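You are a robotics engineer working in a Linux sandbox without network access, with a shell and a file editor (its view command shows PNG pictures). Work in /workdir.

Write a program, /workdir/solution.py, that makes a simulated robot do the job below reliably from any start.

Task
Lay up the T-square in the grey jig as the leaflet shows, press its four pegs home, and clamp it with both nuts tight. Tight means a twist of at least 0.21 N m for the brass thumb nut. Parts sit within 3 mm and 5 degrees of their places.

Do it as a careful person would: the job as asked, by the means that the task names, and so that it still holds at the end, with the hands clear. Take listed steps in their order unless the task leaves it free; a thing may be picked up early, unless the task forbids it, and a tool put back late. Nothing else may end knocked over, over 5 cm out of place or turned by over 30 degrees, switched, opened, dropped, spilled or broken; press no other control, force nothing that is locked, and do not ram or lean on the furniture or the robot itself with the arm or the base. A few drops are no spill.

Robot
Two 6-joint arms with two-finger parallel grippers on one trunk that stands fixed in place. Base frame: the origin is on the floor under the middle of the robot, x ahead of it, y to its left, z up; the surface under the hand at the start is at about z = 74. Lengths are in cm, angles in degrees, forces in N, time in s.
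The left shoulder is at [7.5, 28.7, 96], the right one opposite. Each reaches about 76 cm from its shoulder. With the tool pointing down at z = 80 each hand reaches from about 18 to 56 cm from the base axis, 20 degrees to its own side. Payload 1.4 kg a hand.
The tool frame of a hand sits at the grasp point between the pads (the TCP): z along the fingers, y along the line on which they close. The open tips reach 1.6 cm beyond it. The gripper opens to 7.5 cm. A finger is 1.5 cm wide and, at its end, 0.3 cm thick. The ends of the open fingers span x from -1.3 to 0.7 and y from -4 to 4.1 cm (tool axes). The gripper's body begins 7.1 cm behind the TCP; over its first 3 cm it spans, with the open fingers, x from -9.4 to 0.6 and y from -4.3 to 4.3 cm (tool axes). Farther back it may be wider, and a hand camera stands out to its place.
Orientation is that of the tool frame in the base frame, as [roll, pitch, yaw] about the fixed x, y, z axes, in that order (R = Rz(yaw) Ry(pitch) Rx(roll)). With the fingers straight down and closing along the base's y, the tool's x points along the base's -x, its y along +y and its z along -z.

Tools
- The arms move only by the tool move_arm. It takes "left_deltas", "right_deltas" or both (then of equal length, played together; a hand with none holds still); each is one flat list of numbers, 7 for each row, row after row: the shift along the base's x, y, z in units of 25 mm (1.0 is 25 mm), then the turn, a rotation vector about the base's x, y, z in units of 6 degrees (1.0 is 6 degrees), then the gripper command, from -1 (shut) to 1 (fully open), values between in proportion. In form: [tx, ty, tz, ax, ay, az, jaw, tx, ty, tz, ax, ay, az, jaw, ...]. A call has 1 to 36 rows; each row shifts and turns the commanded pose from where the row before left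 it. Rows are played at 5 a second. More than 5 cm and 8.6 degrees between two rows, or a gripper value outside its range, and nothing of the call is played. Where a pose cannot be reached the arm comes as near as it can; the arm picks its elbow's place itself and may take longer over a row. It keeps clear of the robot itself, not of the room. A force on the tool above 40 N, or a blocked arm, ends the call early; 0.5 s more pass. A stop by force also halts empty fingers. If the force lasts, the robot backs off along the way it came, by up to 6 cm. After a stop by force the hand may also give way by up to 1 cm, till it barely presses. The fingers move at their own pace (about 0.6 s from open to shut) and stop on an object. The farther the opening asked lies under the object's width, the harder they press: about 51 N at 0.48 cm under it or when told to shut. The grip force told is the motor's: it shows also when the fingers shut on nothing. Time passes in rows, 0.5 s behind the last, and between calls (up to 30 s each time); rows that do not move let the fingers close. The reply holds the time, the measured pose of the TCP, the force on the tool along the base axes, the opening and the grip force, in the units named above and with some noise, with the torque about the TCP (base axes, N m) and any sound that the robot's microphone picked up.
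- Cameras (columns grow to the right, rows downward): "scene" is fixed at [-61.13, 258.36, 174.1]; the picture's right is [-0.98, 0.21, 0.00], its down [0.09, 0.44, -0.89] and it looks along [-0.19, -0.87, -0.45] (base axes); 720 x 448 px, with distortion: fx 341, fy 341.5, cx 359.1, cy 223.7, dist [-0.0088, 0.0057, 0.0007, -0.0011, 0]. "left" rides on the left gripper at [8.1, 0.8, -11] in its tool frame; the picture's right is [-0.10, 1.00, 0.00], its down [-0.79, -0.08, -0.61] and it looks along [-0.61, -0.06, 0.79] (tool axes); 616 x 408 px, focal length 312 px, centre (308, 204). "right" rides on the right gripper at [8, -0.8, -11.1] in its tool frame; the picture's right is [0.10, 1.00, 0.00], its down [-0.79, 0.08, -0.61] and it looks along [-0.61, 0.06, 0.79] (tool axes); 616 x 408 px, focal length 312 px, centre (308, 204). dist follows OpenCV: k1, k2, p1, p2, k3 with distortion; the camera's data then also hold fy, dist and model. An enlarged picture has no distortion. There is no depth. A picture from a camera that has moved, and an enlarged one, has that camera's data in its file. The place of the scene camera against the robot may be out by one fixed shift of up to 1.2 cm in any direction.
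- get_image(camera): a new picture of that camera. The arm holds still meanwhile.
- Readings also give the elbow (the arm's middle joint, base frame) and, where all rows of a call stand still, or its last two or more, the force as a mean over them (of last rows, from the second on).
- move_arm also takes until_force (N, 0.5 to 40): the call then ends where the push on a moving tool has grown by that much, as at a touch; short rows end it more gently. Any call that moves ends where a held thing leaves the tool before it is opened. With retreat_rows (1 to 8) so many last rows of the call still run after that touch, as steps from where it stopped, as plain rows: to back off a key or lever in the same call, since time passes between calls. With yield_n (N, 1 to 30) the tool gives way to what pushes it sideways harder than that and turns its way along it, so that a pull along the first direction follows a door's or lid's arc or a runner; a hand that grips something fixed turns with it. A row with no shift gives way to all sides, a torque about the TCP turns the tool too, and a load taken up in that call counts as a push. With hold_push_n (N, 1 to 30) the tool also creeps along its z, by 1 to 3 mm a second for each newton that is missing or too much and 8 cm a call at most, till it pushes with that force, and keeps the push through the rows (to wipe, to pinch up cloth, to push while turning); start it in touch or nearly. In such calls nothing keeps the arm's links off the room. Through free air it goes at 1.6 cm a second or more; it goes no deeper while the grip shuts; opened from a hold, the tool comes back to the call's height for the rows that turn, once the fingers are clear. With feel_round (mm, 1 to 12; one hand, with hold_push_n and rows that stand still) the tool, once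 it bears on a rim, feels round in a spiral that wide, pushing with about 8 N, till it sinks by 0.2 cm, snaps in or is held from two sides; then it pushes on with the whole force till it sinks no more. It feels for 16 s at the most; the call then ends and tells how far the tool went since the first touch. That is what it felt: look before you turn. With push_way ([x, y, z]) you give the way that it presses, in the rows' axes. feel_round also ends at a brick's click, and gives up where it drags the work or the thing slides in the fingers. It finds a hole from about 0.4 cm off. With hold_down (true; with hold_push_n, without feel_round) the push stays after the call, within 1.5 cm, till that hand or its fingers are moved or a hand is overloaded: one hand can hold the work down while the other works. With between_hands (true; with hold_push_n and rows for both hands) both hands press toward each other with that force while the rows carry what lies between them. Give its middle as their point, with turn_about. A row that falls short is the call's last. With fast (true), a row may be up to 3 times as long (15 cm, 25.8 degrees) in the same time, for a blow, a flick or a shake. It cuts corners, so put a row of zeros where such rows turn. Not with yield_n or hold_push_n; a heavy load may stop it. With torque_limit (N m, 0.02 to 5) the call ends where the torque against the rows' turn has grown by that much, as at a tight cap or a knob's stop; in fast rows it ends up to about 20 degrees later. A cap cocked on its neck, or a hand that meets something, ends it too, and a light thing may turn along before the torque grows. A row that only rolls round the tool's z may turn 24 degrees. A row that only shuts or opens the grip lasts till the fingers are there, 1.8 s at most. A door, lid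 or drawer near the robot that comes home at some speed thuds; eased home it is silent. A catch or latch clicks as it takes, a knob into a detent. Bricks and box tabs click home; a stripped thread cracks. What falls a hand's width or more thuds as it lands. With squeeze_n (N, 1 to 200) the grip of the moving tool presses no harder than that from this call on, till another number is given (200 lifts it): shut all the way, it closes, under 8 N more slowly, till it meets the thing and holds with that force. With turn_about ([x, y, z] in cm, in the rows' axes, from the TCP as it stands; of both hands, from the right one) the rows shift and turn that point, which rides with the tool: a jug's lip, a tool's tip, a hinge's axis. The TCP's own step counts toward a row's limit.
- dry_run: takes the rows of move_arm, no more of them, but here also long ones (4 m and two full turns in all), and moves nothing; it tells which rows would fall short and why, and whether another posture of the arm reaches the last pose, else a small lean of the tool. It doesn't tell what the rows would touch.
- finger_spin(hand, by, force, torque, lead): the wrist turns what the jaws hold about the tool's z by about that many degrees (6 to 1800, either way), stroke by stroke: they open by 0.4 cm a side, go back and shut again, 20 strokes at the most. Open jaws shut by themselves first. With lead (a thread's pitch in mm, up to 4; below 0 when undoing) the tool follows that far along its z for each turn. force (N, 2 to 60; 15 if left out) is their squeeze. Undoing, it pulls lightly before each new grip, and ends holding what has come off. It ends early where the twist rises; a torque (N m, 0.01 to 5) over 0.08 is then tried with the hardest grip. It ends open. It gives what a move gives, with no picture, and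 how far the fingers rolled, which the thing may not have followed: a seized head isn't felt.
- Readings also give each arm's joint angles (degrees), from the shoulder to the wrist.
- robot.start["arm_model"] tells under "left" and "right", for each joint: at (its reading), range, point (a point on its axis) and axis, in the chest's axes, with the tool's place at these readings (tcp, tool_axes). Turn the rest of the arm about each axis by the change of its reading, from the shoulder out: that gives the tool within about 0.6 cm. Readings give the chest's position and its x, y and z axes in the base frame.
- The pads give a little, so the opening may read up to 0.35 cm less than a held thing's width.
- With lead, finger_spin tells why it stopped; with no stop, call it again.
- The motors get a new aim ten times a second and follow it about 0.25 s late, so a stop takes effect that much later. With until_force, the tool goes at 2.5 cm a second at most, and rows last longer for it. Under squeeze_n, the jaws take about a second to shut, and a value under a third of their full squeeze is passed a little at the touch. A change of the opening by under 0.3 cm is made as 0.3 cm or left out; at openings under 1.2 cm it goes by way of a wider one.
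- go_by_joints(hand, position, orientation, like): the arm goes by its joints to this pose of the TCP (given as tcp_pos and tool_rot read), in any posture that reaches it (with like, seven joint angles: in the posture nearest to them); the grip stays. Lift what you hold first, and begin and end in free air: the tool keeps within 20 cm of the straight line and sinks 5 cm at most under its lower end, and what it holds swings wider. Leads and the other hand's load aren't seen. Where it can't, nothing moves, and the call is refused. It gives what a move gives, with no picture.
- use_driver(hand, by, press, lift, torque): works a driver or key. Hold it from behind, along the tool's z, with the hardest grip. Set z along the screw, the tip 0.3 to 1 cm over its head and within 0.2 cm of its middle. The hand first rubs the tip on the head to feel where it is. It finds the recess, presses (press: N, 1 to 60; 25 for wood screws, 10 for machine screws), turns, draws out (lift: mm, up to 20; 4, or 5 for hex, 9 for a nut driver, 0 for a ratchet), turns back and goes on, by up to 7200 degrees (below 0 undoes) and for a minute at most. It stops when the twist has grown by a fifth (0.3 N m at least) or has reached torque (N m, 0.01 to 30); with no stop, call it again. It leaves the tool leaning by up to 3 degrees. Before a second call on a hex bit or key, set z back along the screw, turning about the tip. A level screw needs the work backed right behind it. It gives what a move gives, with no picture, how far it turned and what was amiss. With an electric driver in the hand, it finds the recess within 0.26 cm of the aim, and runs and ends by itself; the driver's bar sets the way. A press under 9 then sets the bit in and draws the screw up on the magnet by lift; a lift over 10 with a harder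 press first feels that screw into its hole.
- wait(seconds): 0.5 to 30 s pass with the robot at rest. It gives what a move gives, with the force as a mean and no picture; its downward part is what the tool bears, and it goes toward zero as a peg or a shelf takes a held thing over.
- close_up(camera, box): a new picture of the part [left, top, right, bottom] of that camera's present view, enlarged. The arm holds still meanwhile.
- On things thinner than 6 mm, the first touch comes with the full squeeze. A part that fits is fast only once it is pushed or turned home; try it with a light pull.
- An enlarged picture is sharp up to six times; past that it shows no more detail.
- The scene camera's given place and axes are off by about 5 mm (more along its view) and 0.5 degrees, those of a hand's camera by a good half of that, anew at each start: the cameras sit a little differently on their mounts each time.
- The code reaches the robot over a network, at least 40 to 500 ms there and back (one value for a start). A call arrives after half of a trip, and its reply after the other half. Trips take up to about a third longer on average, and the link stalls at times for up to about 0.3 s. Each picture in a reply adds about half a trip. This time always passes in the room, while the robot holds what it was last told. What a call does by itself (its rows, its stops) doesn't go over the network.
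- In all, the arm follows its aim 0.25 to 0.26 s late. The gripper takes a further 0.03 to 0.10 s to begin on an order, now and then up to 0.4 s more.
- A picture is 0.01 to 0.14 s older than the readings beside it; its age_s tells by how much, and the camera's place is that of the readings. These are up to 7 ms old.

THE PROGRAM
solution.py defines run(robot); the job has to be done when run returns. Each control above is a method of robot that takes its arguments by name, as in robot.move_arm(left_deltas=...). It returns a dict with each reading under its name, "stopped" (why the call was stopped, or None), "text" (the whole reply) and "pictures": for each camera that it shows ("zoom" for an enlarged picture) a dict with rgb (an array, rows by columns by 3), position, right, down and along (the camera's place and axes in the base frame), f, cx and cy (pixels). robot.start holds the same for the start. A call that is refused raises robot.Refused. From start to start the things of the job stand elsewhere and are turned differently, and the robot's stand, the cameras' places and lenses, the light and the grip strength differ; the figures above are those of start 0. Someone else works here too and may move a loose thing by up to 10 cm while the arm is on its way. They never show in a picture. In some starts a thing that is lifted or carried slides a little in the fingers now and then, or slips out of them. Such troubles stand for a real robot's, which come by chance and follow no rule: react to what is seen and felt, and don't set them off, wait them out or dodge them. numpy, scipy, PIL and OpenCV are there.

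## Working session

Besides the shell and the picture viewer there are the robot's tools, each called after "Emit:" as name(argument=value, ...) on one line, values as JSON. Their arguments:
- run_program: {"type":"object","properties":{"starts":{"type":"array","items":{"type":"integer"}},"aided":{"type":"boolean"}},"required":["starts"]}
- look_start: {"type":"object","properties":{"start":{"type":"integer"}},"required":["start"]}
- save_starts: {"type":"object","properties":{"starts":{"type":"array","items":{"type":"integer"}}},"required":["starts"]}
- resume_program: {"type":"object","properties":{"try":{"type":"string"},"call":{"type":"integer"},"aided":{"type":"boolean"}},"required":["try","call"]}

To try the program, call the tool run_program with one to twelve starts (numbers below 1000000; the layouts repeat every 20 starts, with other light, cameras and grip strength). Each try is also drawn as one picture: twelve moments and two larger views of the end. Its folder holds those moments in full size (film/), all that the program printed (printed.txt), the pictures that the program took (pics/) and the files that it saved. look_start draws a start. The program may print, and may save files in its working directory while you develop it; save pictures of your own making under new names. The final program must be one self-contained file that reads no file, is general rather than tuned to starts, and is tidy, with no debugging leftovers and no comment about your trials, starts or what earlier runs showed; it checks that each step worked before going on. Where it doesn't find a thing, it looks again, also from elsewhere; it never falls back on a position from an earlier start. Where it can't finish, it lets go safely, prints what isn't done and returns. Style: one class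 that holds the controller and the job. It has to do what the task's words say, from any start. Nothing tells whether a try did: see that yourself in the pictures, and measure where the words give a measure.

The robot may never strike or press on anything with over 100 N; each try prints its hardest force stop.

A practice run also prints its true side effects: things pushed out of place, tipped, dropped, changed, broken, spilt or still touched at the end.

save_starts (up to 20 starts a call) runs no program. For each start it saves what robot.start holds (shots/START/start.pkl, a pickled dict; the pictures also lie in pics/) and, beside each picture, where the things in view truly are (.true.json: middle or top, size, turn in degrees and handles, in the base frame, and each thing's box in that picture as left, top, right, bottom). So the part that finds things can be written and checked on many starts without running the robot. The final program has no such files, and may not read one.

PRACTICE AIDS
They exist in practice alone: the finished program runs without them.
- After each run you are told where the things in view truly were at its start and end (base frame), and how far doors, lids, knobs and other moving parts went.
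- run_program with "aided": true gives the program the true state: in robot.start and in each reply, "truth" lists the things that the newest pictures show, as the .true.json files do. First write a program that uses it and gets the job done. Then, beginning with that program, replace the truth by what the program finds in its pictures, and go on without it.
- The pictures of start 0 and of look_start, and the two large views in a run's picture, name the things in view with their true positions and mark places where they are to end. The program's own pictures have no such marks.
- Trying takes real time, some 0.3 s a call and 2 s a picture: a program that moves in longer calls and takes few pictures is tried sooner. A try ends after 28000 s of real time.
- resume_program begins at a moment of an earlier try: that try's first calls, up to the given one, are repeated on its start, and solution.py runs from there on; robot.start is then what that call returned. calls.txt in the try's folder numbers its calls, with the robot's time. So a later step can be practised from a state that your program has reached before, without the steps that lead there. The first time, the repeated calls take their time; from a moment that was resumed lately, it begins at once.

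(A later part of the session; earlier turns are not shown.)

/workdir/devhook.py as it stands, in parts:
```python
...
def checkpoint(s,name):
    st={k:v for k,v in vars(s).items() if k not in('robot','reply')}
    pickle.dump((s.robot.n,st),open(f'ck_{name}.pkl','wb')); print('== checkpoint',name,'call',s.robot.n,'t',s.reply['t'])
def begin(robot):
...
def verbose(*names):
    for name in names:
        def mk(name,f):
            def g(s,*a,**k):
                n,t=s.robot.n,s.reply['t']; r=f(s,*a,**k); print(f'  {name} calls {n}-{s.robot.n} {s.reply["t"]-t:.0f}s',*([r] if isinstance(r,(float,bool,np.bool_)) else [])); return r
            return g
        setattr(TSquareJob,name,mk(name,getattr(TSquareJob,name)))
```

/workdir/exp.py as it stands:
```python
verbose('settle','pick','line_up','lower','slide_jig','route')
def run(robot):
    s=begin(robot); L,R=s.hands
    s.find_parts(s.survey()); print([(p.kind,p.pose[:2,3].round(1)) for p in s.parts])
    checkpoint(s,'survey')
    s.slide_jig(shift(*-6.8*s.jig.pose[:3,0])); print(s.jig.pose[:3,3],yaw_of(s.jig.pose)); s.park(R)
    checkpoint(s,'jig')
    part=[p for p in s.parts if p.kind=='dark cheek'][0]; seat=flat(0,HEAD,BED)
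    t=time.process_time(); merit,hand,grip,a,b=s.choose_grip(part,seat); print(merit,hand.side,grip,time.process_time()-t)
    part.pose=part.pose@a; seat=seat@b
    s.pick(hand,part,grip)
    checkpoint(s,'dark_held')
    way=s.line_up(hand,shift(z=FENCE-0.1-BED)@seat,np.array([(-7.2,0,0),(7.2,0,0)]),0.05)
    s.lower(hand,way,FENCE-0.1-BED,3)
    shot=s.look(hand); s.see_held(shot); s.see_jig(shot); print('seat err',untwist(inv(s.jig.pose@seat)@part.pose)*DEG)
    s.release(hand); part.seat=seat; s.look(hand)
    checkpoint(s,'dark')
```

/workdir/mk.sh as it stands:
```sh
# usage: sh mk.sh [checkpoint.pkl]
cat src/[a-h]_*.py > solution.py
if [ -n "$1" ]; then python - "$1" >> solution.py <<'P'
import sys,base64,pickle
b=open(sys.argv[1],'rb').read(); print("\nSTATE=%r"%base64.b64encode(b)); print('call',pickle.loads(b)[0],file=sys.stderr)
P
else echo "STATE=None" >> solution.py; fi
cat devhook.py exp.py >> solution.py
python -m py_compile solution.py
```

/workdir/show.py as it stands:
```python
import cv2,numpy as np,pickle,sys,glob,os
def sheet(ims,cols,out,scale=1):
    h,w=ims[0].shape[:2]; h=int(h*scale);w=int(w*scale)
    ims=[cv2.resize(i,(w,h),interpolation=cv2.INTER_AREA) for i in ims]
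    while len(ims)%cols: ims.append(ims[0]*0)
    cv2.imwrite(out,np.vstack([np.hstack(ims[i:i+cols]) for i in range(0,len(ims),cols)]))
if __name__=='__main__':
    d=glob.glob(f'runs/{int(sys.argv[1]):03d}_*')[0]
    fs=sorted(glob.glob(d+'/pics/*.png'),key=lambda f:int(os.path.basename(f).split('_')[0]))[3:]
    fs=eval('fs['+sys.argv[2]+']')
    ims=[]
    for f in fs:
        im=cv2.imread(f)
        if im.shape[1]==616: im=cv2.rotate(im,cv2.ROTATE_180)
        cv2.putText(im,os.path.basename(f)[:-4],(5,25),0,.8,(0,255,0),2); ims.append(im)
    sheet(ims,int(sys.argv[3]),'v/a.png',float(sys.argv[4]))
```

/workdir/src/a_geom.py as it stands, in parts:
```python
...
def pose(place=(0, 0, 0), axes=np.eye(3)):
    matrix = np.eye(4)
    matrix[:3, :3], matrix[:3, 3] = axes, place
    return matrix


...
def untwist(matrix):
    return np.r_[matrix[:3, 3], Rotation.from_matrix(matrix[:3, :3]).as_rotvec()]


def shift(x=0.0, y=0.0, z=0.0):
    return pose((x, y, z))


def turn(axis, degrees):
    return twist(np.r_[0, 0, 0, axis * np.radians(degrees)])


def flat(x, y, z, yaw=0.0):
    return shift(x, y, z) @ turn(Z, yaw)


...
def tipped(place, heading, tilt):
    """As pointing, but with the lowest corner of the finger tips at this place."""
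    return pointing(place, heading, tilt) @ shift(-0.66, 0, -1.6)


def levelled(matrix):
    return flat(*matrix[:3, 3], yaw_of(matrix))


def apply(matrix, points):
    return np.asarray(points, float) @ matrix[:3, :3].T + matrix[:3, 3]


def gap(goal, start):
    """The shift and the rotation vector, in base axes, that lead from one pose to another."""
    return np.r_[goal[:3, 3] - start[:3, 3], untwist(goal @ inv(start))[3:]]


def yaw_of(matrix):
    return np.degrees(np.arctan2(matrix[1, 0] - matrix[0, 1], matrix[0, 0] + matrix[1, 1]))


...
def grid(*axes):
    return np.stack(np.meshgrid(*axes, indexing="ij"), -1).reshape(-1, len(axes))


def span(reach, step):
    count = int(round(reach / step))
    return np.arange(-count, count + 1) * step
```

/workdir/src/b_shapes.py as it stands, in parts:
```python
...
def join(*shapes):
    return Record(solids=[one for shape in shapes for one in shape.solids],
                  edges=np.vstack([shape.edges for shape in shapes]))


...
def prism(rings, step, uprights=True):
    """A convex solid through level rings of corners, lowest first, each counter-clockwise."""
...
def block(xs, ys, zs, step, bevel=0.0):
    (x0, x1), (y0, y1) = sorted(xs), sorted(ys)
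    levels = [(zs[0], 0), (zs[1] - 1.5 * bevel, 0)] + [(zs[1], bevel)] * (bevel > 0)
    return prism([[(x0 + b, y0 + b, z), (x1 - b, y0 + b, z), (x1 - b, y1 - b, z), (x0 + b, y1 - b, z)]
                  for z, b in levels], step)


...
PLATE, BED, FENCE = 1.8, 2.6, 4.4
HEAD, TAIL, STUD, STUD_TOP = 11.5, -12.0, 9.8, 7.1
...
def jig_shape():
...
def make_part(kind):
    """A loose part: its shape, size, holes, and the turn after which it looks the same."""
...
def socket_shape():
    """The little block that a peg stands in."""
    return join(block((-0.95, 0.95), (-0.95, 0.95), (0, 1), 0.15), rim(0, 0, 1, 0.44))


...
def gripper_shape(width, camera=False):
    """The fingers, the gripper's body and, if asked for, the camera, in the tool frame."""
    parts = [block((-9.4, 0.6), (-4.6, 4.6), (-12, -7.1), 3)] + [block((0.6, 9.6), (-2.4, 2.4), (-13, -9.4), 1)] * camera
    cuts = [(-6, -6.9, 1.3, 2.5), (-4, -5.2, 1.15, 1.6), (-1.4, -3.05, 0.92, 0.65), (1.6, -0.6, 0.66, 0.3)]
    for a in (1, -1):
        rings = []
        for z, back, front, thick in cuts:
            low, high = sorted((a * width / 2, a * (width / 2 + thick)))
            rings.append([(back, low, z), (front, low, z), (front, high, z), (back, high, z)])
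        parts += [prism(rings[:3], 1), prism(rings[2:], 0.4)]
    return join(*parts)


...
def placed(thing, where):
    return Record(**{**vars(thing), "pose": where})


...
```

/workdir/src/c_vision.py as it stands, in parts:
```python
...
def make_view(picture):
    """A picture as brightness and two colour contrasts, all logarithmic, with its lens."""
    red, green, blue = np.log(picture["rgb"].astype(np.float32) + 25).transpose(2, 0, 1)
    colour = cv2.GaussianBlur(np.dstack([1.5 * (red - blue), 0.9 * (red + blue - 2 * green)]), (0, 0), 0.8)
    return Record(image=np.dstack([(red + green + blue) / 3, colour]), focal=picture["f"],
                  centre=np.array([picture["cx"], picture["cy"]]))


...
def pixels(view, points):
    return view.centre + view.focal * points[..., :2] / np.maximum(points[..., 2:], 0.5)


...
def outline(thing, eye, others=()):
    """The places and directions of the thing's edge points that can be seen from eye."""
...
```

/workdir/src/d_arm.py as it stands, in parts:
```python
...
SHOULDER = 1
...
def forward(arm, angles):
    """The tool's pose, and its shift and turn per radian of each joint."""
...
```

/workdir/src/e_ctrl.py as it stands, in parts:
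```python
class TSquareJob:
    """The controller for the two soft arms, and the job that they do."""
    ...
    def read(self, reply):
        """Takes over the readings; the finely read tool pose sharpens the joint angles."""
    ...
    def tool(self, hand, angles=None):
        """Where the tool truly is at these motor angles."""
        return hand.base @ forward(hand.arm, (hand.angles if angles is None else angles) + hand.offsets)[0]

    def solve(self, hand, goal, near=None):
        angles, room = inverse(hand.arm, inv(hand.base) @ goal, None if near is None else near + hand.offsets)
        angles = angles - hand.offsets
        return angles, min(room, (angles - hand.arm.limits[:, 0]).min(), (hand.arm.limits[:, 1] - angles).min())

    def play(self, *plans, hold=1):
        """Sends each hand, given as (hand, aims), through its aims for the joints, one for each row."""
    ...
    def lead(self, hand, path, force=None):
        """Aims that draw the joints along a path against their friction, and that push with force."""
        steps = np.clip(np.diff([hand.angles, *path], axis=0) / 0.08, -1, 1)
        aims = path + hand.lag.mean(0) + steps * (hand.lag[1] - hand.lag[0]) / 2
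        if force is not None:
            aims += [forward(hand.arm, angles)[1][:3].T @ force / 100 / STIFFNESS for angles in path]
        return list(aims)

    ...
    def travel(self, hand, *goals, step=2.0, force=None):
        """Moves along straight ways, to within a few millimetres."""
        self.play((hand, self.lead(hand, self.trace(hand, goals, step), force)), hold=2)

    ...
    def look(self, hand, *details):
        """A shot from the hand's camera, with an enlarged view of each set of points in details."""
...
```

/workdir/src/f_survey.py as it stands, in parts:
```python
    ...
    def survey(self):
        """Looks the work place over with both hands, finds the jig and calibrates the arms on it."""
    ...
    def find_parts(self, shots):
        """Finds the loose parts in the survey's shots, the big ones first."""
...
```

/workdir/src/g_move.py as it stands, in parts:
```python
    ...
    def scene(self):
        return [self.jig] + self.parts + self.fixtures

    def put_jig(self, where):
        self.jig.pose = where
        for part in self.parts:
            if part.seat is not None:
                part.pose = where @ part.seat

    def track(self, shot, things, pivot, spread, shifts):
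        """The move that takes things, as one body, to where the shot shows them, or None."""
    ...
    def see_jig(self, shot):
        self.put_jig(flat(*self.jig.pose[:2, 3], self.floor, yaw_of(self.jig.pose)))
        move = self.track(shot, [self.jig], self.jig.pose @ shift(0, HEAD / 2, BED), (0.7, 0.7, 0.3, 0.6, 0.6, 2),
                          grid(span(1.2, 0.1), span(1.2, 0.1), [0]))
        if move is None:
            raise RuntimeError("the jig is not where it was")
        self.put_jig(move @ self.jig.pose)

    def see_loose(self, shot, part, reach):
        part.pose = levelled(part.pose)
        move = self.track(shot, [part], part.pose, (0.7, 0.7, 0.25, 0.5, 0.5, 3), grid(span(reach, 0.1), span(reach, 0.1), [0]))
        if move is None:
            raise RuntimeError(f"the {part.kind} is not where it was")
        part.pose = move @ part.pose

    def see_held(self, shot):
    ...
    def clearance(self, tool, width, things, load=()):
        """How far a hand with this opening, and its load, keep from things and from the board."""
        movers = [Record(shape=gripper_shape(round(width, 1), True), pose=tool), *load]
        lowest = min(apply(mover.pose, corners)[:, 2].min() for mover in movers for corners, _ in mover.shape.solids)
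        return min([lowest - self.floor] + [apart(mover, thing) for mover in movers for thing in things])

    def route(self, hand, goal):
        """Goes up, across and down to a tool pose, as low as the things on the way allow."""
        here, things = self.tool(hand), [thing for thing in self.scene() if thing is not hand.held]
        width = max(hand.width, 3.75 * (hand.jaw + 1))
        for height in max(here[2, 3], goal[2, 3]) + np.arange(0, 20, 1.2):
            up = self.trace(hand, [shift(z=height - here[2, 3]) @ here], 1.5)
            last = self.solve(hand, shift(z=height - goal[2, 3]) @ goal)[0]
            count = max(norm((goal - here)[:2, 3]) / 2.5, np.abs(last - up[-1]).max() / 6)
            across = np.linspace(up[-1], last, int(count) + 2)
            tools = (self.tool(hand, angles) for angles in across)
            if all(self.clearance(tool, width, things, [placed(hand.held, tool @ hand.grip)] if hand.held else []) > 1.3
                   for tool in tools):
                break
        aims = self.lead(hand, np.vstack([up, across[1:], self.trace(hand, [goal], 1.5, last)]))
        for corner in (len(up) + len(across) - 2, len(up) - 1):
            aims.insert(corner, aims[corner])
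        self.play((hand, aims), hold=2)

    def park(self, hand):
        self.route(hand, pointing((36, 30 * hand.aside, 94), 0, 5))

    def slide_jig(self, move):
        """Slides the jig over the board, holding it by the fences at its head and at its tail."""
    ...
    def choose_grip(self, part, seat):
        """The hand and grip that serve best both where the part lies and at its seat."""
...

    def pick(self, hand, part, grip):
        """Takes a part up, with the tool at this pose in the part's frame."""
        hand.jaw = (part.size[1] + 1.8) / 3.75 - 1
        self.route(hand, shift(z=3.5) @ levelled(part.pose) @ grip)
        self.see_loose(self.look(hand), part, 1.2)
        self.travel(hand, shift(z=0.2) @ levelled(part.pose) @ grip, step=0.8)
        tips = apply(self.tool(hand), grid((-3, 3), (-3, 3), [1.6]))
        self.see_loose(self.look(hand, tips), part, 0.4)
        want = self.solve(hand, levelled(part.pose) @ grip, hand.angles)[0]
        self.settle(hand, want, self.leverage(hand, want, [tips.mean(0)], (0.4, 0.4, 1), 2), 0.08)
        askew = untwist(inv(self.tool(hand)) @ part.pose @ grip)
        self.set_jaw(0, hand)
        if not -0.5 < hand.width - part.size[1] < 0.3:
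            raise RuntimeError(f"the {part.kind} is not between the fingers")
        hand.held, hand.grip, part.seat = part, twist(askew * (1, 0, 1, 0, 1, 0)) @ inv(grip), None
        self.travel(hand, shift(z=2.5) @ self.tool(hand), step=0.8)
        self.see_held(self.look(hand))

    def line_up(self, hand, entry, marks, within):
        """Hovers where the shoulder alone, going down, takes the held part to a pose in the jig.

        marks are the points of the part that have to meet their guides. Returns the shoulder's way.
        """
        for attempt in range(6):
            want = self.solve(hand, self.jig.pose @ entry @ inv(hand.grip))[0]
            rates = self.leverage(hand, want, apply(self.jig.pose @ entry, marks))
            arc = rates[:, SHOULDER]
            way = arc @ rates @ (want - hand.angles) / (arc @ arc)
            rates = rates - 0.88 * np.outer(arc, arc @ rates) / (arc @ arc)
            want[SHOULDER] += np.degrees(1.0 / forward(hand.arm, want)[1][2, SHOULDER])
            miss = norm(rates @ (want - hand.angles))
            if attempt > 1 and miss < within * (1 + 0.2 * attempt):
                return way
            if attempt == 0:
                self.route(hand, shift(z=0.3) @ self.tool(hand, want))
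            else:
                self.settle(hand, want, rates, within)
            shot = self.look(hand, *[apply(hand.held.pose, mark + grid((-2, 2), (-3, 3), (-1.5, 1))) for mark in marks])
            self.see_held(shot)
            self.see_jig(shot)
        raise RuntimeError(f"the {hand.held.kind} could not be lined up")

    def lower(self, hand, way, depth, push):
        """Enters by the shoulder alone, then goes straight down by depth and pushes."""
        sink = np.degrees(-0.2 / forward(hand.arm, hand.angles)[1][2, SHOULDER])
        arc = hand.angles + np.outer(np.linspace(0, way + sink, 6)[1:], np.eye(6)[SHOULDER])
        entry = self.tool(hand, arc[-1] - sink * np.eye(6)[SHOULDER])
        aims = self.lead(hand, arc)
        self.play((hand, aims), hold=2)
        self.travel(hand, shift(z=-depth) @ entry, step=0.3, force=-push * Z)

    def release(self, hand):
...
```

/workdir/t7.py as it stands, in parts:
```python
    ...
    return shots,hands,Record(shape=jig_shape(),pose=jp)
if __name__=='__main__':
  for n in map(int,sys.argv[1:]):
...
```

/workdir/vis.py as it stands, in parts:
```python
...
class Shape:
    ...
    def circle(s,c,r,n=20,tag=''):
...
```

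```bash
cd /workdir && ls runs/013_start7 && cat > off.py <<'E'
import pickle,glob,sys,time
exec(compile(''.join(open(f).read() for f in sorted(glob.glob('/workdir/src/[a-h]_*.py'))),'all','exec'))
from show import sheet
np.set_printoptions(precision=2,suppress=True,linewidth=170)
DEG=np.array([1,1,1,57.3,57.3,57.3])
def load(fn):
    n,st=pickle.load(open(fn,'rb')); s=TSquareJob.__new__(TSquareJob); vars(s).update(st); return s
def part_of(s,k,i=0): return [p for p in s.parts if p.kind==k][i]
E
cat > t9.py <<'E'
from off import *
s=load('runs/013_start7/ck_survey.pkl'); L,R=s.hands
print(L.offsets,L.angles)
g=shift(z=4)@s.jig.pose@tipped((-7.9, HEAD, 2.5), 0, 5)
for dz in (0,5,10,15,20,25):
    print(dz,(shift(z=dz)@g)[:3,3],s.solve(L,shift(z=dz)@g), s.clearance(shift(z=dz)@g,7.5,s.scene()))
print(s.tool(L),s.clearance(s.tool(L),7.5,s.scene()))
E
python t9.py
```

```text
calls.txt
ck_survey.pkl
film
film.png
pics
printed.txt
solution.py
[ 2.36  0.41 -1.28 -3.88  3.33  5.17] [-0.23 10.5  97.03 67.81 89.81 -0.12]
0 [47.89  3.43 83.05] (array([28.24, 67.04, 35.37, 77.92, 89.03, 22.9 ]), np.float64(10.080990031836635)) 2.0580181263210613
5 [47.89  3.43 88.05] (array([28.23, 72.87, 16.28, 94.53, 89.01, 22.94]), np.float64(-6.531024168194875)) 4.549999999999997
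10 [47.89  3.43 93.05] (array([ 28.15,  76.12,  16.28, 111.32,  88.84,  23.17]), np.float64(-31.221849797179242)) 9.549999999999997
15 [47.89  3.43 98.05] (array([ 27.91,  10.55, 162.95, 294.94,  87.52,  21.22]), np.float64(-223.2884325695771)) 14.549999999999997
20 [ 47.89   3.43 103.05] (array([ 28.66,  -9.89, 140.1 , 351.62,  89.4 ,  20.56]), np.float64(-276.926152093224)) 19.549999999999997
25 [ 47.89   3.43 108.05] (array([ 29.18,  -9.32, 124.04, 372.7 ,  90.99,  20.34]), np.float64(-297.37664683990795)) 24.549999999999997
[[-0.98 -0.06  0.17 37.71]
 [-0.05  1.    0.05 29.2 ]
 [-0.17  0.04 -0.99 96.5 ]
 [ 0.    0.    0.    1.  ]] 14.506995819120345
```

```bash
cd /workdir && python - <<'E'
p='src/g_move.py'; s=open(p).read()
i=s.index('    def route('); j=s.index('    def park')
s=s[:i]+'''    def raised(self, hand, angles, height):
        """These joint angles with the tool lifted by about so much, by the shoulder alone."""
        return angles + np.eye(6)[SHOULDER] * np.degrees(height / forward(hand.arm, angles)[1][2, SHOULDER])

    def route(self, hand, goal):
        """Goes up, across and down to a tool pose, as low as the things on the way allow."""
        last, room = self.solve(hand, goal)
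        if room < -6:
            raise RuntimeError(f"the {hand.side} hand cannot get to {goal[:3, 3].round(1)}")
        here, things = self.tool(hand), [thing for thing in self.scene() if thing is not hand.held]
        width = max(hand.width, 3.75 * (hand.jaw + 1))
        for height in min(here[2, 3], goal[2, 3]) + np.arange(0, 20, 1.0):
            corners = [self.raised(hand, angles, max(height - end[2, 3], 0)) for angles, end in ((hand.angles, here), (last, goal))]
            count = max(norm((goal - here)[:3, 3]) / 2.5, np.abs(corners[1] - corners[0]).max() / 6)
            across = np.linspace(*corners, int(count) + 2)
            tools = (self.tool(hand, angles) for angles in across)
            if all(self.clearance(tool, width, things, [placed(hand.held, tool @ hand.grip)] if hand.held else []) > 1.3
                   for tool in tools):
                break
        up, down = (np.linspace(a, b, int(np.abs(b - a).max() / 2) + 2)[1:] for a, b in ((hand.angles, corners[0]), (corners[1], last)))
        aims = self.lead(hand, np.vstack([up, across[1:], down]))
        for corner in (-len(down) - 1, len(up) - 1):
            aims.insert(corner, aims[corner])
        self.play((hand, aims), hold=2)

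'''+s[j:]
s=s.replace('''            want[SHOULDER] += np.degrees(1.0 / forward(hand.arm, want)[1][2, SHOULDER])
''','''            want = self.raised(hand, want, 1.0)
''')
s=s.replace('''        sink = np.degrees(-0.2 / forward(hand.arm, hand.angles)[1][2, SHOULDER])
        arc = hand.angles + np.outer(np.linspace(0, way + sink, 6)[1:], np.eye(6)[SHOULDER])
        entry = self.tool(hand, arc[-1] - sink * np.eye(6)[SHOULDER])
        aims = self.lead(hand, arc)
        self.play((hand, aims), hold=2)
        self.travel(hand, shift(z=-depth) @ entry, step=0.3, force=-push * Z)
''','''        entry = hand.angles + way * np.eye(6)[SHOULDER]
        self.play((hand, self.lead(hand, np.linspace(hand.angles, self.raised(hand, entry, -0.25), 6)[1:])), hold=2)
        self.travel(hand, shift(z=-depth) @ self.tool(hand, entry), step=0.3, force=-push * Z)
''')
open(p,'w').write(s)
p='exp.py'; s=open(p).read()
s=s.replace('''    s.find_parts(s.survey()); print([(p.kind,p.pose[:2,3].round(1)) for p in s.parts])
    checkpoint(s,'survey')
''','')
open(p,'w').write(s)
E
sh mk.sh runs/013_start7/ck_survey.pkl; tail -3 runs/013_start7/calls.txt | cut -c1-200
```

```text
24 44.5 s move_arm
25 44.7 s get_image
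26 48.3 s move_armcall 26
```

Emit:
resume_program(try="013_start7", call=26)

```text
start 7: the program ran to its end; ended at 127 s after 49 calls; force stops 0; side effects: ts jig was pushed out of place; picture: runs/014_start7/film.png
truly, at the start (base frame, cm): dark head cheek middle [54.5, 24.0, 76.3], turned -90.0 degrees; long stem middle [70.9, -6.5, 76.0], turned -90.0 degrees; red head cheek middle [54.5, 32.0, 76.1], turned -90.0 degrees; clamping bar middle [57.5, 16.2, 76.4], turned -90.0 degrees; filler block middle [67.5, -29.0, 76.0], turned -90.0 degrees; filler block middle [67.5, -37.0, 76.0], turned -90.0 degrees; brass thumb nut middle [49.5, -29.0, 75.6], turned -90.0 degrees; brass thumb nut middle [49.5, -37.0, 75.6], turned -90.0 degrees; birch peg middle [58.0, -27.5, 76.3], turned -90.0 degrees; birch peg middle [58.0, -32.0, 76.3], turned -90.0 degrees; birch peg middle [58.0, -36.5, 76.3], turned -90.0 degrees; birch peg middle [58.0, -41.0, 76.3], turned -90.0 degrees; squaring jig middle [54.3, -6.5, 78.4], turned -90.0 degrees; square board middle [58.5, -5.0, 74.9], turned -90.0 degrees
truly, at the end (base frame, cm): dark head cheek middle [47.9, 5.1, 78.0], turned -90.0 degrees; long stem middle [70.9, -6.5, 76.0], turned -90.0 degrees; red head cheek middle [54.5, 32.0, 76.1], turned -90.0 degrees; clamping bar middle [57.5, 16.2, 76.4], turned -90.0 degrees; filler block middle [67.5, -29.0, 76.0], turned -90.0 degrees; filler block middle [67.5, -37.0, 76.0], turned -90.0 degrees; brass thumb nut middle [49.5, -29.0, 75.6], turned -90.0 degrees; brass thumb nut middle [49.5, -37.0, 75.6], turned -90.0 degrees; birch peg middle [58.0, -27.5, 76.3], turned -90.0 degrees; birch peg middle [58.0, -32.0, 76.3],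 turned -90.0 degrees; squaring jig middle [47.9, -6.4, 78.4], turned -90.0 degrees; square board middle [58.5, -5.0, 74.9], turned -90.0 degrees; square leaflet middle [85.9, -0.2, 87.3], turned -90.0 degrees
  route calls 26-27 5s
   see 28 l jig met 0.74 [ 0.2   0.13  0.1  -0.04  0.03  0.16] sd [0.02 0.01 0.02]
  route calls 29-30 5s
   see 31 r jig met 0.58 [-0.07 -0.23  0.18  0.43  0.19 -0.27] sd [0.02 0.02 0.02]
   see 39 l jig met 0.75 [ 0.44  0.05  0.06 -0.1   0.12 -0.21] sd [0.02 0.01 0.02]
  slide_jig calls 26-39 25s
[48.4  -8.06 74.97] -2.6355987355673585
  route calls 39-40 5s
== checkpoint jig call 40 t 78.4
0.9747461057848325 left [[-0.98  0.    0.17 -3.13]
 [ 0.    1.    0.    0.  ]
 [-0.17  0.   -0.98  1.84]
 [ 0.    0.    0.    1.  ]] 0.62065324
  route calls 40-41 4s
   see 42 l dark cheek met 0.88 [ 0.1   0.17  0.04  0.03 -0.06  0.41] sd [0.04 0.01 0.05]
   see 45 l dark cheek met 0.88 [ 0.    0.11 -0.04  0.02  0.08  0.14] sd [0.02 0.01 0.02]
  settle calls 45-48 7s
   see 51 l dark cheek met 0.89 [-0.08 -0.02  0.02  0.   -0.18  0.48] sd [0.03 0.01 0.05]
  pick calls 40-51 17s
== checkpoint dark_held call 51 t 95.4
  route calls 51-52 5s
   see 55 l dark cheek met 0.88 [ 0.02  0.02 -0.05 -0.46 -0.03 -0.01] sd [0.01 0.   0.02]
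   see 55 l jig met 0.76 [0.17 0.21 0.04 0.06 0.13 0.3 ] sd [0.01 0.   0.01]
  settle calls 55-60 11s
   see 63 l dark cheek met 0.89 [-0.01 -0.    0.01 -0.04 -0.05 -0.02] sd [0.01 0.   0.02]
   see 63 l jig met 0.80 [-0.15 -0.13  0.04  0.09  0.07 -0.23] sd [0.01 0.   0.01]
  settle calls 63-65 5s
   see 68 l dark cheek met 0.88 [-0.   -0.    0.   -0.03  0.01 -0.01] sd [0.01 0.   0.02]
   see 68 l jig met 0.80 [-0.01 -0.04  0.06  0.08  0.08 -0.05] sd [0.01 0.   0.01]
  line_up calls 51-68 21s 1.1710624824456477
  lower calls 68-70 6s
   see 71 l dark cheek met 0.88 [ 0.02 -0.01 -0.    0.   -0.17  0.02] sd [0.06 0.01 0.08]
   see 71 l jig met 0.77 [ 0.    0.05 -0.07  0.21  0.2   0.04] sd [0.02 0.01 0.02]
seat err [-0.04  0.03  0.01  0.02 -0.11  0.06]
== checkpoint dark call 75 t 126.7
```

```bash
cd /workdir && cat > vs.py <<'E'
# python vs.py RUN n1,n2[:view] cols scale [raw]
from off import *
_sh={}
def shp(k):
    if k not in _sh: _sh[k]=jig_shape() if k=='jig' else socket_shape() if k=='socket' else make_part(k).shape
    return _sh[k]
def loadsee(run,n):
    d=run if '_' in run else glob.glob(f'runs/{int(run):03d}_*')[0][5:]
    r=pickle.load(open(f'runs/{d}/see_{n:04d}.pkl','rb'))
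    views=[]
    for b,f,c in r['views']:
        rgb=cv2.imdecode(b,1); v=make_view(dict(rgb=rgb,f=f,cx=c[0],cy=c[1])); v.rgb=rgb; views.append(v)
    shot=Record(camera=r['camera'],views=views,gripper=Record(shape=gripper_shape(round(r['width'],2)),pose=r['tool'],blur=.2))
    return r,shot
def overlay(shot,v,things,others,scale=1):
    im=cv2.resize((255*(v.rgb[:,:,::-1]/255.)**.75).astype('uint8'),None,fx=scale,fy=scale,interpolation=cv2.INTER_CUBIC)
    cols=((0,255,0),(255,0,255),(0,255,255),(255,255,0),(0,0,255))
    for i,t in enumerate(things):
        P,_=outline(t,shot.camera[:3,3],others); P=apply(inv(shot.camera),P)
        for a,b in pixels(v,P[P[:,2]>1]):
            if abs(a)+abs(b)<3000: cv2.circle(im,(int(((a+.5)*scale-.5)*16),int(((b+.5)*scale-.5)*16)),14,cols[i%5],-1,cv2.LINE_AA,4)
    return cv2.rotate(im,cv2.ROTATE_180)
if __name__=='__main__':
    ims=[];sc=float(sys.argv[4])
    for a in sys.argv[2].split(','):
        n,_,vi=a.partition(':'); r,shot=loadsee(sys.argv[1],int(n))
        scene=[Record(kind=k,shape=shp(k),pose=p) for k,p in r['fits'][-1]['scene']]; th=[]
        for f in r['fits']:
            for i in f['things']:
                scene[i].pose=(np.eye(4) if f['move'] is None else f['move'])@f['scene'][i][1]; th.append(scene[i])
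        for k in ([int(c) for c in vi] if vi else range(len(shot.views))):
            im=overlay(shot,shot.views[k],th if len(sys.argv)<6 else [],scene+[shot.gripper],sc); cv2.putText(im,f'{n}:{k}',(5,20),0,.6,(0,255,0),2); ims.append(im)
    sheet(ims,int(sys.argv[3]),'v/a.png',1)
E
python vs.py 14 45:1,55,71,31 3 0.9
```

```text
(no output)
```

View /workdir/v/a.png

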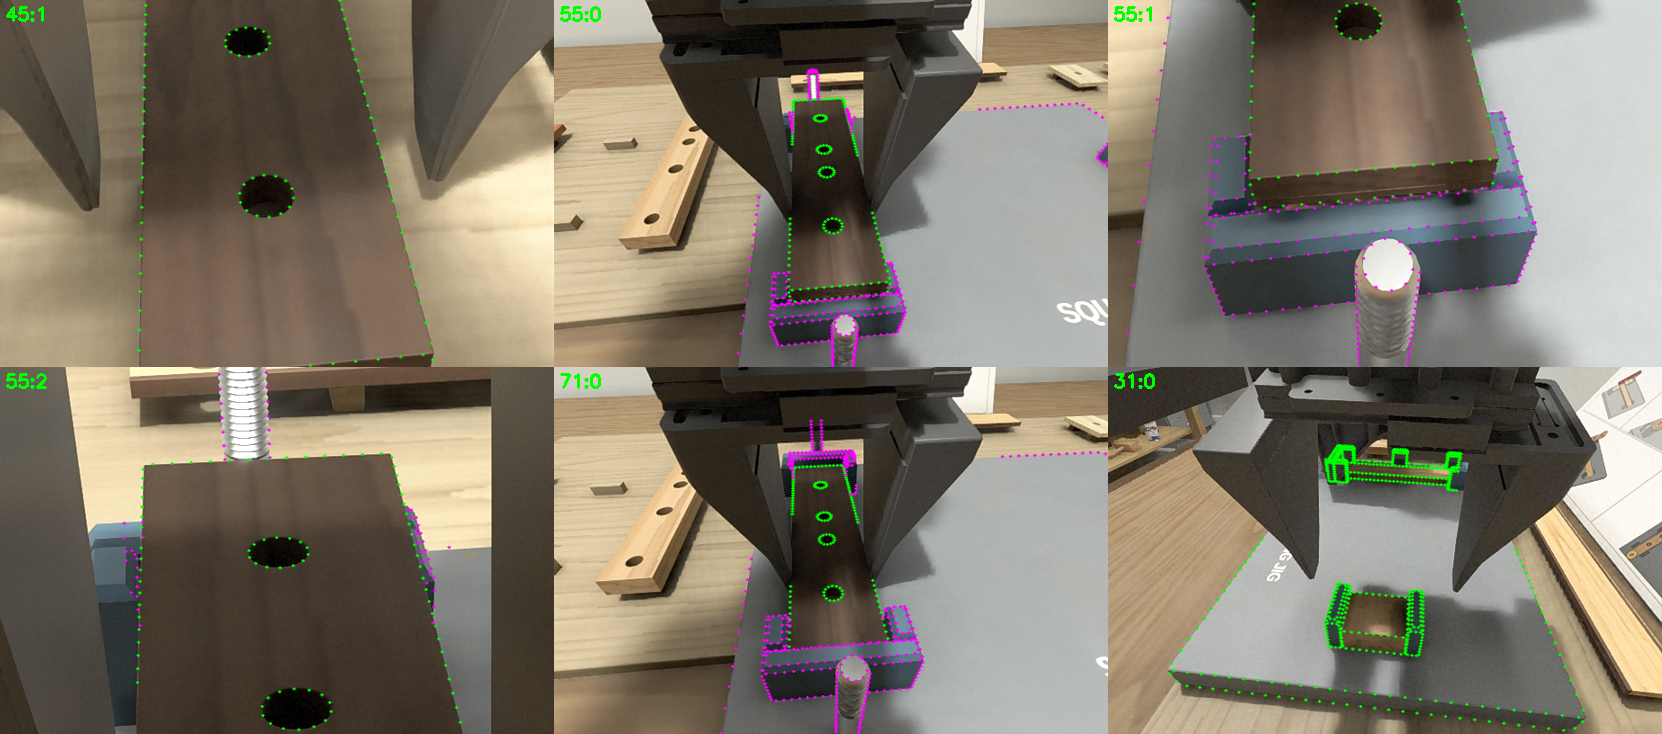

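```bash
cd /workdir && cat > t9.py <<'E'
from off import *
s=load('runs/014_start7/ck_dark.pkl'); L,R=s.hands
st=part_of(s,'stem'); print(st.pose[:3,3],yaw_of(st.pose))
P=levelled(st.pose)
print('swing, d: best room (tilt)')
for sw in (0,10,15,20,25,30):
    Q=P@shift(10,0,0)@turn(Z,-sw)@shift(-10,0,0)
    row=[]
    for d in (0.5,1.2,3,5.5,7):
        r=[(s.solve(R,Q@tipped((-14+d,0,-0.7),0,t))[1],t) for t in range(0,50,5)]
        ok=[t for a,t in r if a>5]
        row.append(f'{d}: {max(r)[0]:.0f}({max(r)[1]}) {ok[:1]}')
    print(sw,apply(Q,[-14,0,0]),row)
print('rake reach: finger behind the far edge')
for d in (0.8,2,3,5,7):
  for hd in (-20,0,20,40,60):
    p=apply(P,[-14+d,-2.6,0.0])
    print(d,hd,[round(s.solve(R,tipped(p,hd,t))[1]) for t in (30,35,40,45,50,55)],[round(s.clearance(tipped(p,hd,t),0,[s.jig]),1) for t in (45,50,55)])
print('direct grip, heading offsets')
for d in (1,2):
  for hd in (40,50,60,70):
    p=apply(P,[-14+d,0,0.0])
    print(d,hd,[round(s.solve(R,tipped(p,hd,t))[1]) for t in (30,35,40,45,50,55)])
E
python t9.py
```

```text
[71.4  -9.15 75.8 ] 87.98994710937642
swing, d: best room (tilt)
0 [ 70.91 -23.14  75.8 ] ['0.5: -55(45) []', '1.2: -52(45) []', '3: -45(45) []', '5.5: -38(45) []', '7: -35(45) []']
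10 [ 66.76 -22.63  75.8 ] ['0.5: -16(45) []', '1.2: -16(45) []', '3: -16(45) []', '5.5: -17(45) []', '7: -18(45) []']
15 [ 64.73 -22.11  75.8 ] ['0.5: -5(45) []', '1.2: -5(45) []', '3: -7(45) []', '5.5: -9(45) []', '7: -11(45) []']
20 [ 62.76 -21.41  75.8 ] ['0.5: 33(45) [35]', '1.2: 32(45) [35]', '3: 28(45) [40]', '5.5: 20(45) [45]', '7: 13(45) [45]']
25 [ 60.85 -20.54  75.8 ] ['0.5: 50(45) [25]', '1.2: 50(45) [25]', '3: 46(45) [30]', '5.5: 39(45) [35]', '7: 35(45) [35]']
30 [ 59.03 -19.51  75.8 ] ['0.5: 57(40) [15]', '1.2: 57(40) [20]', '3: 54(45) [20]', '5.5: 52(45) [30]', '7: 48(45) [30]']
rake reach: finger behind the far edge
0.8 -20 [-26, -21, -16, -9, 11, 27] [np.float64(0.6), np.float64(-0.2), np.float64(-1.1)]
0.8 0 [-24, -18, -12, 6, 28, 39] [np.float64(0.6), np.float64(-0.3), np.float64(-1.2)]
0.8 20 [-25, -19, -13, -4, 25, 37] [np.float64(0.6), np.float64(0.6), np.float64(-0.1)]
0.8 40 [-27, -23, -18, -13, -7, 16] [np.float64(0.9), np.float64(0.9), np.float64(-0.1)]
0.8 60 [-35, -29, -25, -22, -19, -17] [np.float64(0.9), np.float64(0.9), np.float64(-0.1)]
2 -20 [-27, -22, -17, -11, 4, 25] [np.float64(0.6), np.float64(-0.2), np.float64(-1.1)]
2 0 [-25, -19, -13, -3, 26, 38] [np.float64(0.6), np.float64(-0.3), np.float64(-1.2)]
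2 20 [-25, -19, -13, -5, 24, 36] [np.float64(0.6), np.float64(-0.1), np.float64(-0.5)]
2 40 [-28, -23, -18, -13, -7, 16] [np.float64(0.9), np.float64(0.9), np.float64(-0.1)]
2 60 [-35, -29, -26, -22, -19, -17] [np.float64(0.9), np.float64(0.9), np.float64(-0.1)]
3 -20 [-27, -22, -17, -12, -4, 22] [np.float64(0.6), np.float64(-0.2), np.float64(-1.1)]
3 0 [-25, -19, -13, -4, 24, 36] [np.float64(0.6), np.float64(-0.3), np.float64(-1.2)]
3 20 [-25, -20, -14, -5, 23, 35] [np.float64(0.7), np.float64(-0.1), np.float64(-1.0)]
3 40 [-28, -23, -18, -13, -7, 16] [np.float64(0.9), np.float64(0.9), np.float64(-0.1)]
3 60 [-35, -29, -26, -22, -19, -16] [np.float64(0.9), np.float64(0.9), np.float64(-0.1)]
5 -20 [-29, -24, -19, -14, -7, 15] [np.float64(0.5), np.float64(-0.3), np.float64(-1.1)]
5 0 [-26, -21, -15, -7, 20, 33] [np.float64(0.6), np.float64(-0.3), np.float64(-1.2)]
5 20 [-26, -21, -15, -7, 20, 33] [np.float64(0.7), np.float64(-0.0), np.float64(-0.9)]
5 40 [-29, -24, -19, -14, -8, 14] [np.float64(0.9), np.float64(0.9), np.float64(-0.1)]
5 60 [-36, -30, -26, -23, -20, -16] [np.float64(0.9), np.float64(0.9), np.float64(-0.1)]
7 -20 [-30, -25, -21, -16, -10, 2] [np.float64(0.6), np.float64(-0.2), np.float64(-1.1)]
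7 0 [-28, -22, -16, -10, 14, 30] [np.float64(0.6), np.float64(-0.4), np.float64(-1.2)]
7 20 [-27, -22, -16, -9, 16, 31] [np.float64(0.6), np.float64(-0.1), np.float64(-1.0)]
7 40 [-30, -25, -20, -15, -9, 12] [np.float64(0.9), np.float64(0.9), np.float64(-0.1)]
7 60 [-38, -30, -26, -23, -20, -17] [np.float64(0.9), np.float64(0.9), np.float64(-0.1)]
direct grip, heading offsets
1 40 [-20, -15, -9, 10, 27, 37]
1 50 [-23, -18, -14, -9, 3, 22]
1 60 [-26, -22, -19, -15, -12, -8]
1 70 [-31, -27, -24, -21, -19, -17]
2 40 [-21, -15, -9, 9, 27, 37]
2 50 [-23, -19, -14, -9, 4, 22]
2 60 [-26, -22, -19, -15, -12, -8]
2 70 [-31, -27, -24, -21, -19, -16]
```

```bash
cd /workdir && python - <<'E'
p='src/g_move.py'; s=open(p).read()
s=s.replace('''    def see_loose(self, shot, part, reach):
        part.pose = levelled(part.pose)
        move = self.track(shot, [part], part.pose, (0.7, 0.7, 0.25, 0.5, 0.5, 3), grid(span(reach, 0.1), span(reach, 0.1), [0]))
''','''    def see_loose(self, shot, part, reach, lean=0.5):
        move = self.track(shot, [part], part.pose, (0.7, 0.7, 0.25, lean, lean, 3), grid(span(reach, 0.1), span(reach, 0.1), [0]))
''')
s=s.replace('levelled(part.pose)','part.pose')
s=s.replace('''    def pick(self''','''    def steepest(self, hand, place, heading):
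        """The steepest tool pose that has the finger tips at this place."""
        tools = [tipped(place, heading, tilt) for tilt in range(10, 50, 2)]
        return next((tool for tool in tools if self.solve(hand, tool)[1] > 12), tools[-1])

    def pick(self''')
open(p,'w').write(s)
E
cat > exp.py <<'E'
verbose('settle','pick','line_up','lower','slide_jig','route')
def run(robot):
    s=begin(robot); L,R=s.hands
    head=s.jig.pose@shift(0,HEAD,0)
    s.slide_jig(head@flat(-6.6,0,0,-4)@inv(head)); print(s.jig.pose[:3,3],yaw_of(s.jig.pose)); s.park(R)
    checkpoint(s,'jig')
    part=[p for p in s.parts if p.kind=='dark cheek'][0]; seat=flat(0,HEAD,BED)
    merit,hand,grip,a,b=s.choose_grip(part,seat)
    part.pose=part.pose@a; seat=seat@b
    s.pick(hand,part,grip)
    way=s.line_up(hand,shift(z=FENCE-0.1-BED)@seat,np.array([(-7.2,0,0),(7.2,0,0)]),0.05)
    s.lower(hand,way,FENCE-0.1-BED,3)
    shot=s.look(hand); s.see_held(shot); s.see_jig(shot); print('seat err',untwist(inv(s.jig.pose@seat)@part.pose)*DEG)
    s.release(hand); part.seat=seat; s.park(hand)
    checkpoint(s,'dark')
    st=s.parts[0]; R.jaw=-1
    spot=np.array([-7,0.4,0.5])
    first=s.steepest(R,apply(st.pose,spot),10); print(first, s.clearance(first,0,[s.jig]))
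    s.route(R,shift(z=2.5)@first); s.see_loose(s.look(R),st,1.2)
    goal=st.pose@shift(10,0,0)@turn(Z,-21)@shift(-10,0,0)
    first=s.steepest(R,apply(st.pose,spot),10); last=s.steepest(R,apply(goal,spot)-0.6*Z,5)
    s.travel(R,first,step=0.8,force=-2*Z); print(R.force,gap(first,s.tool(R))*DEG); s.look(R)
    s.travel(R,last,step=0.6,force=-3*Z); print(R.force,gap(last,s.tool(R))*DEG); s.look(R)
    s.travel(R,shift(z=4)@s.tool(R),step=1)
    st.pose=goal@shift(10,0,0)@turn(Y,-2.15)@shift(-10,0,0)
    s.see_loose(s.look(R),st,2,1.5); print(st.pose)
    checkpoint(s,'raked')
E
sh mk.sh runs/013_start7/ck_survey.pkl
```

```text
call 26
```

Emit:
resume_program(try="013_start7", call=26)

```text
start 7: the program crashed; ended at 154 s after 62 calls; force stops 0; side effects: ts jig was pushed out of place; picture: runs/015_start7/film.png
truly, at the start (base frame, cm): dark head cheek middle [54.5, 24.0, 76.3], turned -90.0 degrees; long stem middle [70.9, -6.5, 76.0], turned -90.0 degrees; red head cheek middle [54.5, 32.0, 76.1], turned -90.0 degrees; clamping bar middle [57.5, 16.2, 76.4], turned -90.0 degrees; filler block middle [67.5, -29.0, 76.0], turned -90.0 degrees; filler block middle [67.5, -37.0, 76.0], turned -90.0 degrees; brass thumb nut middle [49.5, -29.0, 75.6], turned -90.0 degrees; brass thumb nut middle [49.5, -37.0, 75.6], turned -90.0 degrees; birch peg middle [58.0, -27.5, 76.3], turned -90.0 degrees; birch peg middle [58.0, -32.0, 76.3], turned -90.0 degrees; birch peg middle [58.0, -36.5, 76.3], turned -90.0 degrees; birch peg middle [58.0, -41.0, 76.3], turned -90.0 degrees; squaring jig middle [54.3, -6.5, 78.4], turned -90.0 degrees; square board middle [58.5, -5.0, 74.9], turned -90.0 degrees
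truly, at the end (base frame, cm): dark head cheek middle [48.0, 4.9, 78.0], turned -94.0 degrees; long stem middle [69.3, -6.4, 75.9], turned -90.0 degrees; red head cheek middle [54.5, 32.0, 76.1], turned -90.0 degrees; clamping bar middle [57.5, 16.2, 76.4], turned -90.0 degrees; filler block middle [67.5, -29.0, 76.0], turned -90.0 degrees; filler block middle [67.5, -37.0, 76.0], turned -90.0 degrees; square board middle [58.5, -5.0, 74.9], turned -90.0 degrees; squaring jig middle [47.2, -6.6, 78.4], turned -94.0 degrees; square leaflet middle [85.9, -0.2, 87.3], turned -90.0 degrees

   see 31 r jig met 0.60 [-0.15 -0.15  0.14  0.37  0.21 -0.24] sd [0.02 0.02 0.02]
   see 39 l jig met 0.77 [ 0.43 -0.09  0.05 -0.09  0.11 -0.29] sd [0.02 0.01 0.02]
  slide_jig calls 26-39 25s
[47.77 -8.17 74.96] -6.714176991126003
  route calls 39-40 5s
== checkpoint jig call 40 t 78.3
  route calls 40-41 4s
   see 42 l dark cheek met 0.87 [ 0.1   0.17  0.    0.03 -0.    0.43] sd [0.04 0.01 0.05]
   see 45 l dark cheek met 0.88 [ 0.01  0.13 -0.02  0.04  0.07  0.1 ] sd [0.02 0.01 0.02]
  settle calls 45-51 12s
   see 54 l dark cheek met 0.90 [-0.07 -0.02  0.02  0.07 -0.17  0.53] sd [0.03 0.01 0.05]
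  pick calls 40-54 23s
  route calls 54-55 5s
   see 58 l dark cheek met 0.88 [ 0.    0.01 -0.04 -0.19 -0.06 -0.06] sd [0.01 0.   0.02]
   see 58 l jig met 0.76 [0.08 0.23 0.06 0.02 0.16 0.27] sd [0.01 0.   0.02]
  settle calls 58-66 17s
   see 69 l dark cheek met 0.89 [-0.   -0.   -0.    0.03  0.   -0.05] sd [0.01 0.   0.02]
   see 69 l jig met 0.80 [-0.1  -0.19  0.06  0.03  0.04 -0.23] sd [0.01 0.   0.01]
  settle calls 69-70 3s
   see 73 l dark cheek met 0.89 [-0.    0.    0.   -0.02 -0.02 -0.  ] sd [0.01 0.   0.02]
   see 73 l jig met 0.80 [ 0.   -0.01  0.06  0.09  0.02 -0.06] sd [0.01 0.   0.01]
  line_up calls 54-73 25s 1.24420978369306
  lower calls 73-75 6s
   see 76 l dark cheek met 0.87 [ 0.03 -0.01 -0.    0.   -0.28  0.01] sd [0.06 0.01 0.07]
   see 76 l jig met 0.77 [-0.03  0.01 -0.04  0.18  0.16 -0.03] sd [0.02 0.01 0.02]
seat err [-0.03  0.03  0.01  0.11 -0.13  0.12]
  route calls 79-80 4s
== checkpoint dark call 80 t 140.5
[[ -0.73  -0.17   0.66  70.18]
 [ -0.13   0.98   0.12 -16.23]
 [ -0.67   0.    -0.74  77.93]
 [  0.     0.     0.     1.  ]] 1.4000000000000057
  route calls 80-81 5s
   see 82 r stem met 0.81 [ 0.13 -0.28  0.28  0.55 -0.07 -0.94] sd [0.04 0.09 0.04]
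[-4.2 -1.6  3.3] [ 0.23  0.01  0.06  0.07 -0.55 -0.23]
[1.6 0.  0.3] [ 0.28  0.3   0.73  0.82 -0.92 -0.  ]
   see 88 r stem met 0.29 None sd [0.06 0.11 0.11]
Traceback (most recent call last):
  File "solution.py", line 1145, in run
    s.see_loose(s.look(R),st,2,1.5); print(st.pose)
    ~~~~~~~~~~~^^^^^^^^^^^^^^^^^^^^
  File "solution.py", line 903, in see_loose
    raise RuntimeError(f"the {part.kind} is not where it was")
RuntimeError: the stem is not where it was
```

```bash
cd /workdir && python show.py 15 -4: 2 1.1
```

```text
(no output)
```

View /workdir/v/a.png

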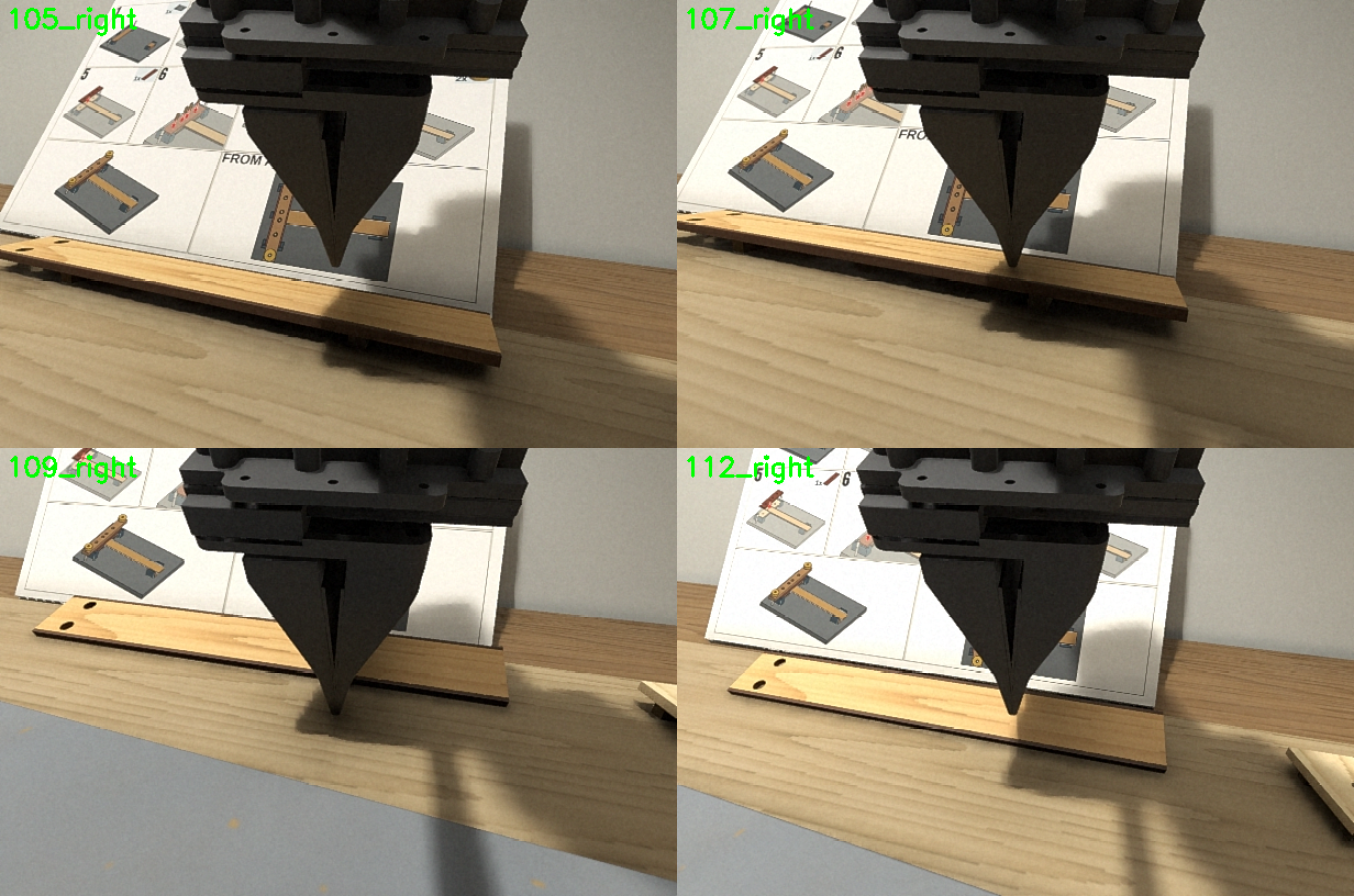

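```bash
cd /workdir && python - <<'E'
p='src/b_shapes.py'; s=open(p).read()
s=s.replace('''    parts = [block((-9.4, 0.6), (-4.6, 4.6), (-12, -7.1), 3)] + [block((0.6, 9.6), (-2.4, 2.4), (-13, -9.4), 1)] * camera
''','''    parts = [block((-9.4, 0.6), (-4.6, 4.6), (-12, -7.1), 3)]
    if camera:
        housing = [(-13, 0.6, 8.6), (-11.3, 0.6, 10), (-9.1, 8.2, 8.3)]
        parts.append(prism([[(back, -2.2, z), (front, -2.2, z), (front, 2.2, z), (back, 2.2, z)] for z, back, front in housing], 1))
''')
open(p,'w').write(s)
p='src/g_move.py'; s=open(p).read()
s=s.replace("range(10, 50, 2)]","range(10, 56)]").replace("[1] > 12), tools[-1])","[1] > 10), tools[-1])")
open(p,'w').write(s)
E
cat > exp.py <<'E'
verbose('settle','pick','line_up','lower','slide_jig','route')
def run(robot):
    s=begin(robot); L,R=s.hands
    st=s.parts[0]; R.jaw=-1
    def hook(sw,out,z):
        p=apply(st.pose@shift(9,0,0)@turn(Z,-sw)@shift(-9,0,0),[-12,-1.9-out,0]); p[2]=st.pose[2,3]+z
        return s.steepest(R,p,8)
    first=hook(0,1.2,-0.25); print(first, s.clearance(first,0,[s.jig]))
    s.route(R,shift(z=3)@first); s.see_loose(s.look(R),st,1.2)
    first=hook(0,1.2,-0.25)
    s.travel(R,first,step=0.8); print(R.force,gap(first,s.tool(R))*DEG); s.look(R)
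    s.travel(R,hook(5,0.8,-0.6),hook(10,0.4,-0.8),step=0.5); s.look(R)
    last=hook(23,0.1,-0.8)
    s.travel(R,last,step=0.5); print(R.force,gap(last,s.tool(R))*DEG); s.look(R)
    s.travel(R,shift(0.8,0,0.5)@s.tool(R),shift(0,0,4)@s.tool(R),step=1)
    st.pose=st.pose@shift(9,0,0)@turn(Z,-23)@turn(Y,-2.2)@shift(-9,0,0)
    checkpoint(s,'raked')
    s.see_loose(s.look(R),st,2,1.5); print(st.pose)
E
sh mk.sh runs/015_start7/ck_dark.pkl
```

```text
call 80
```

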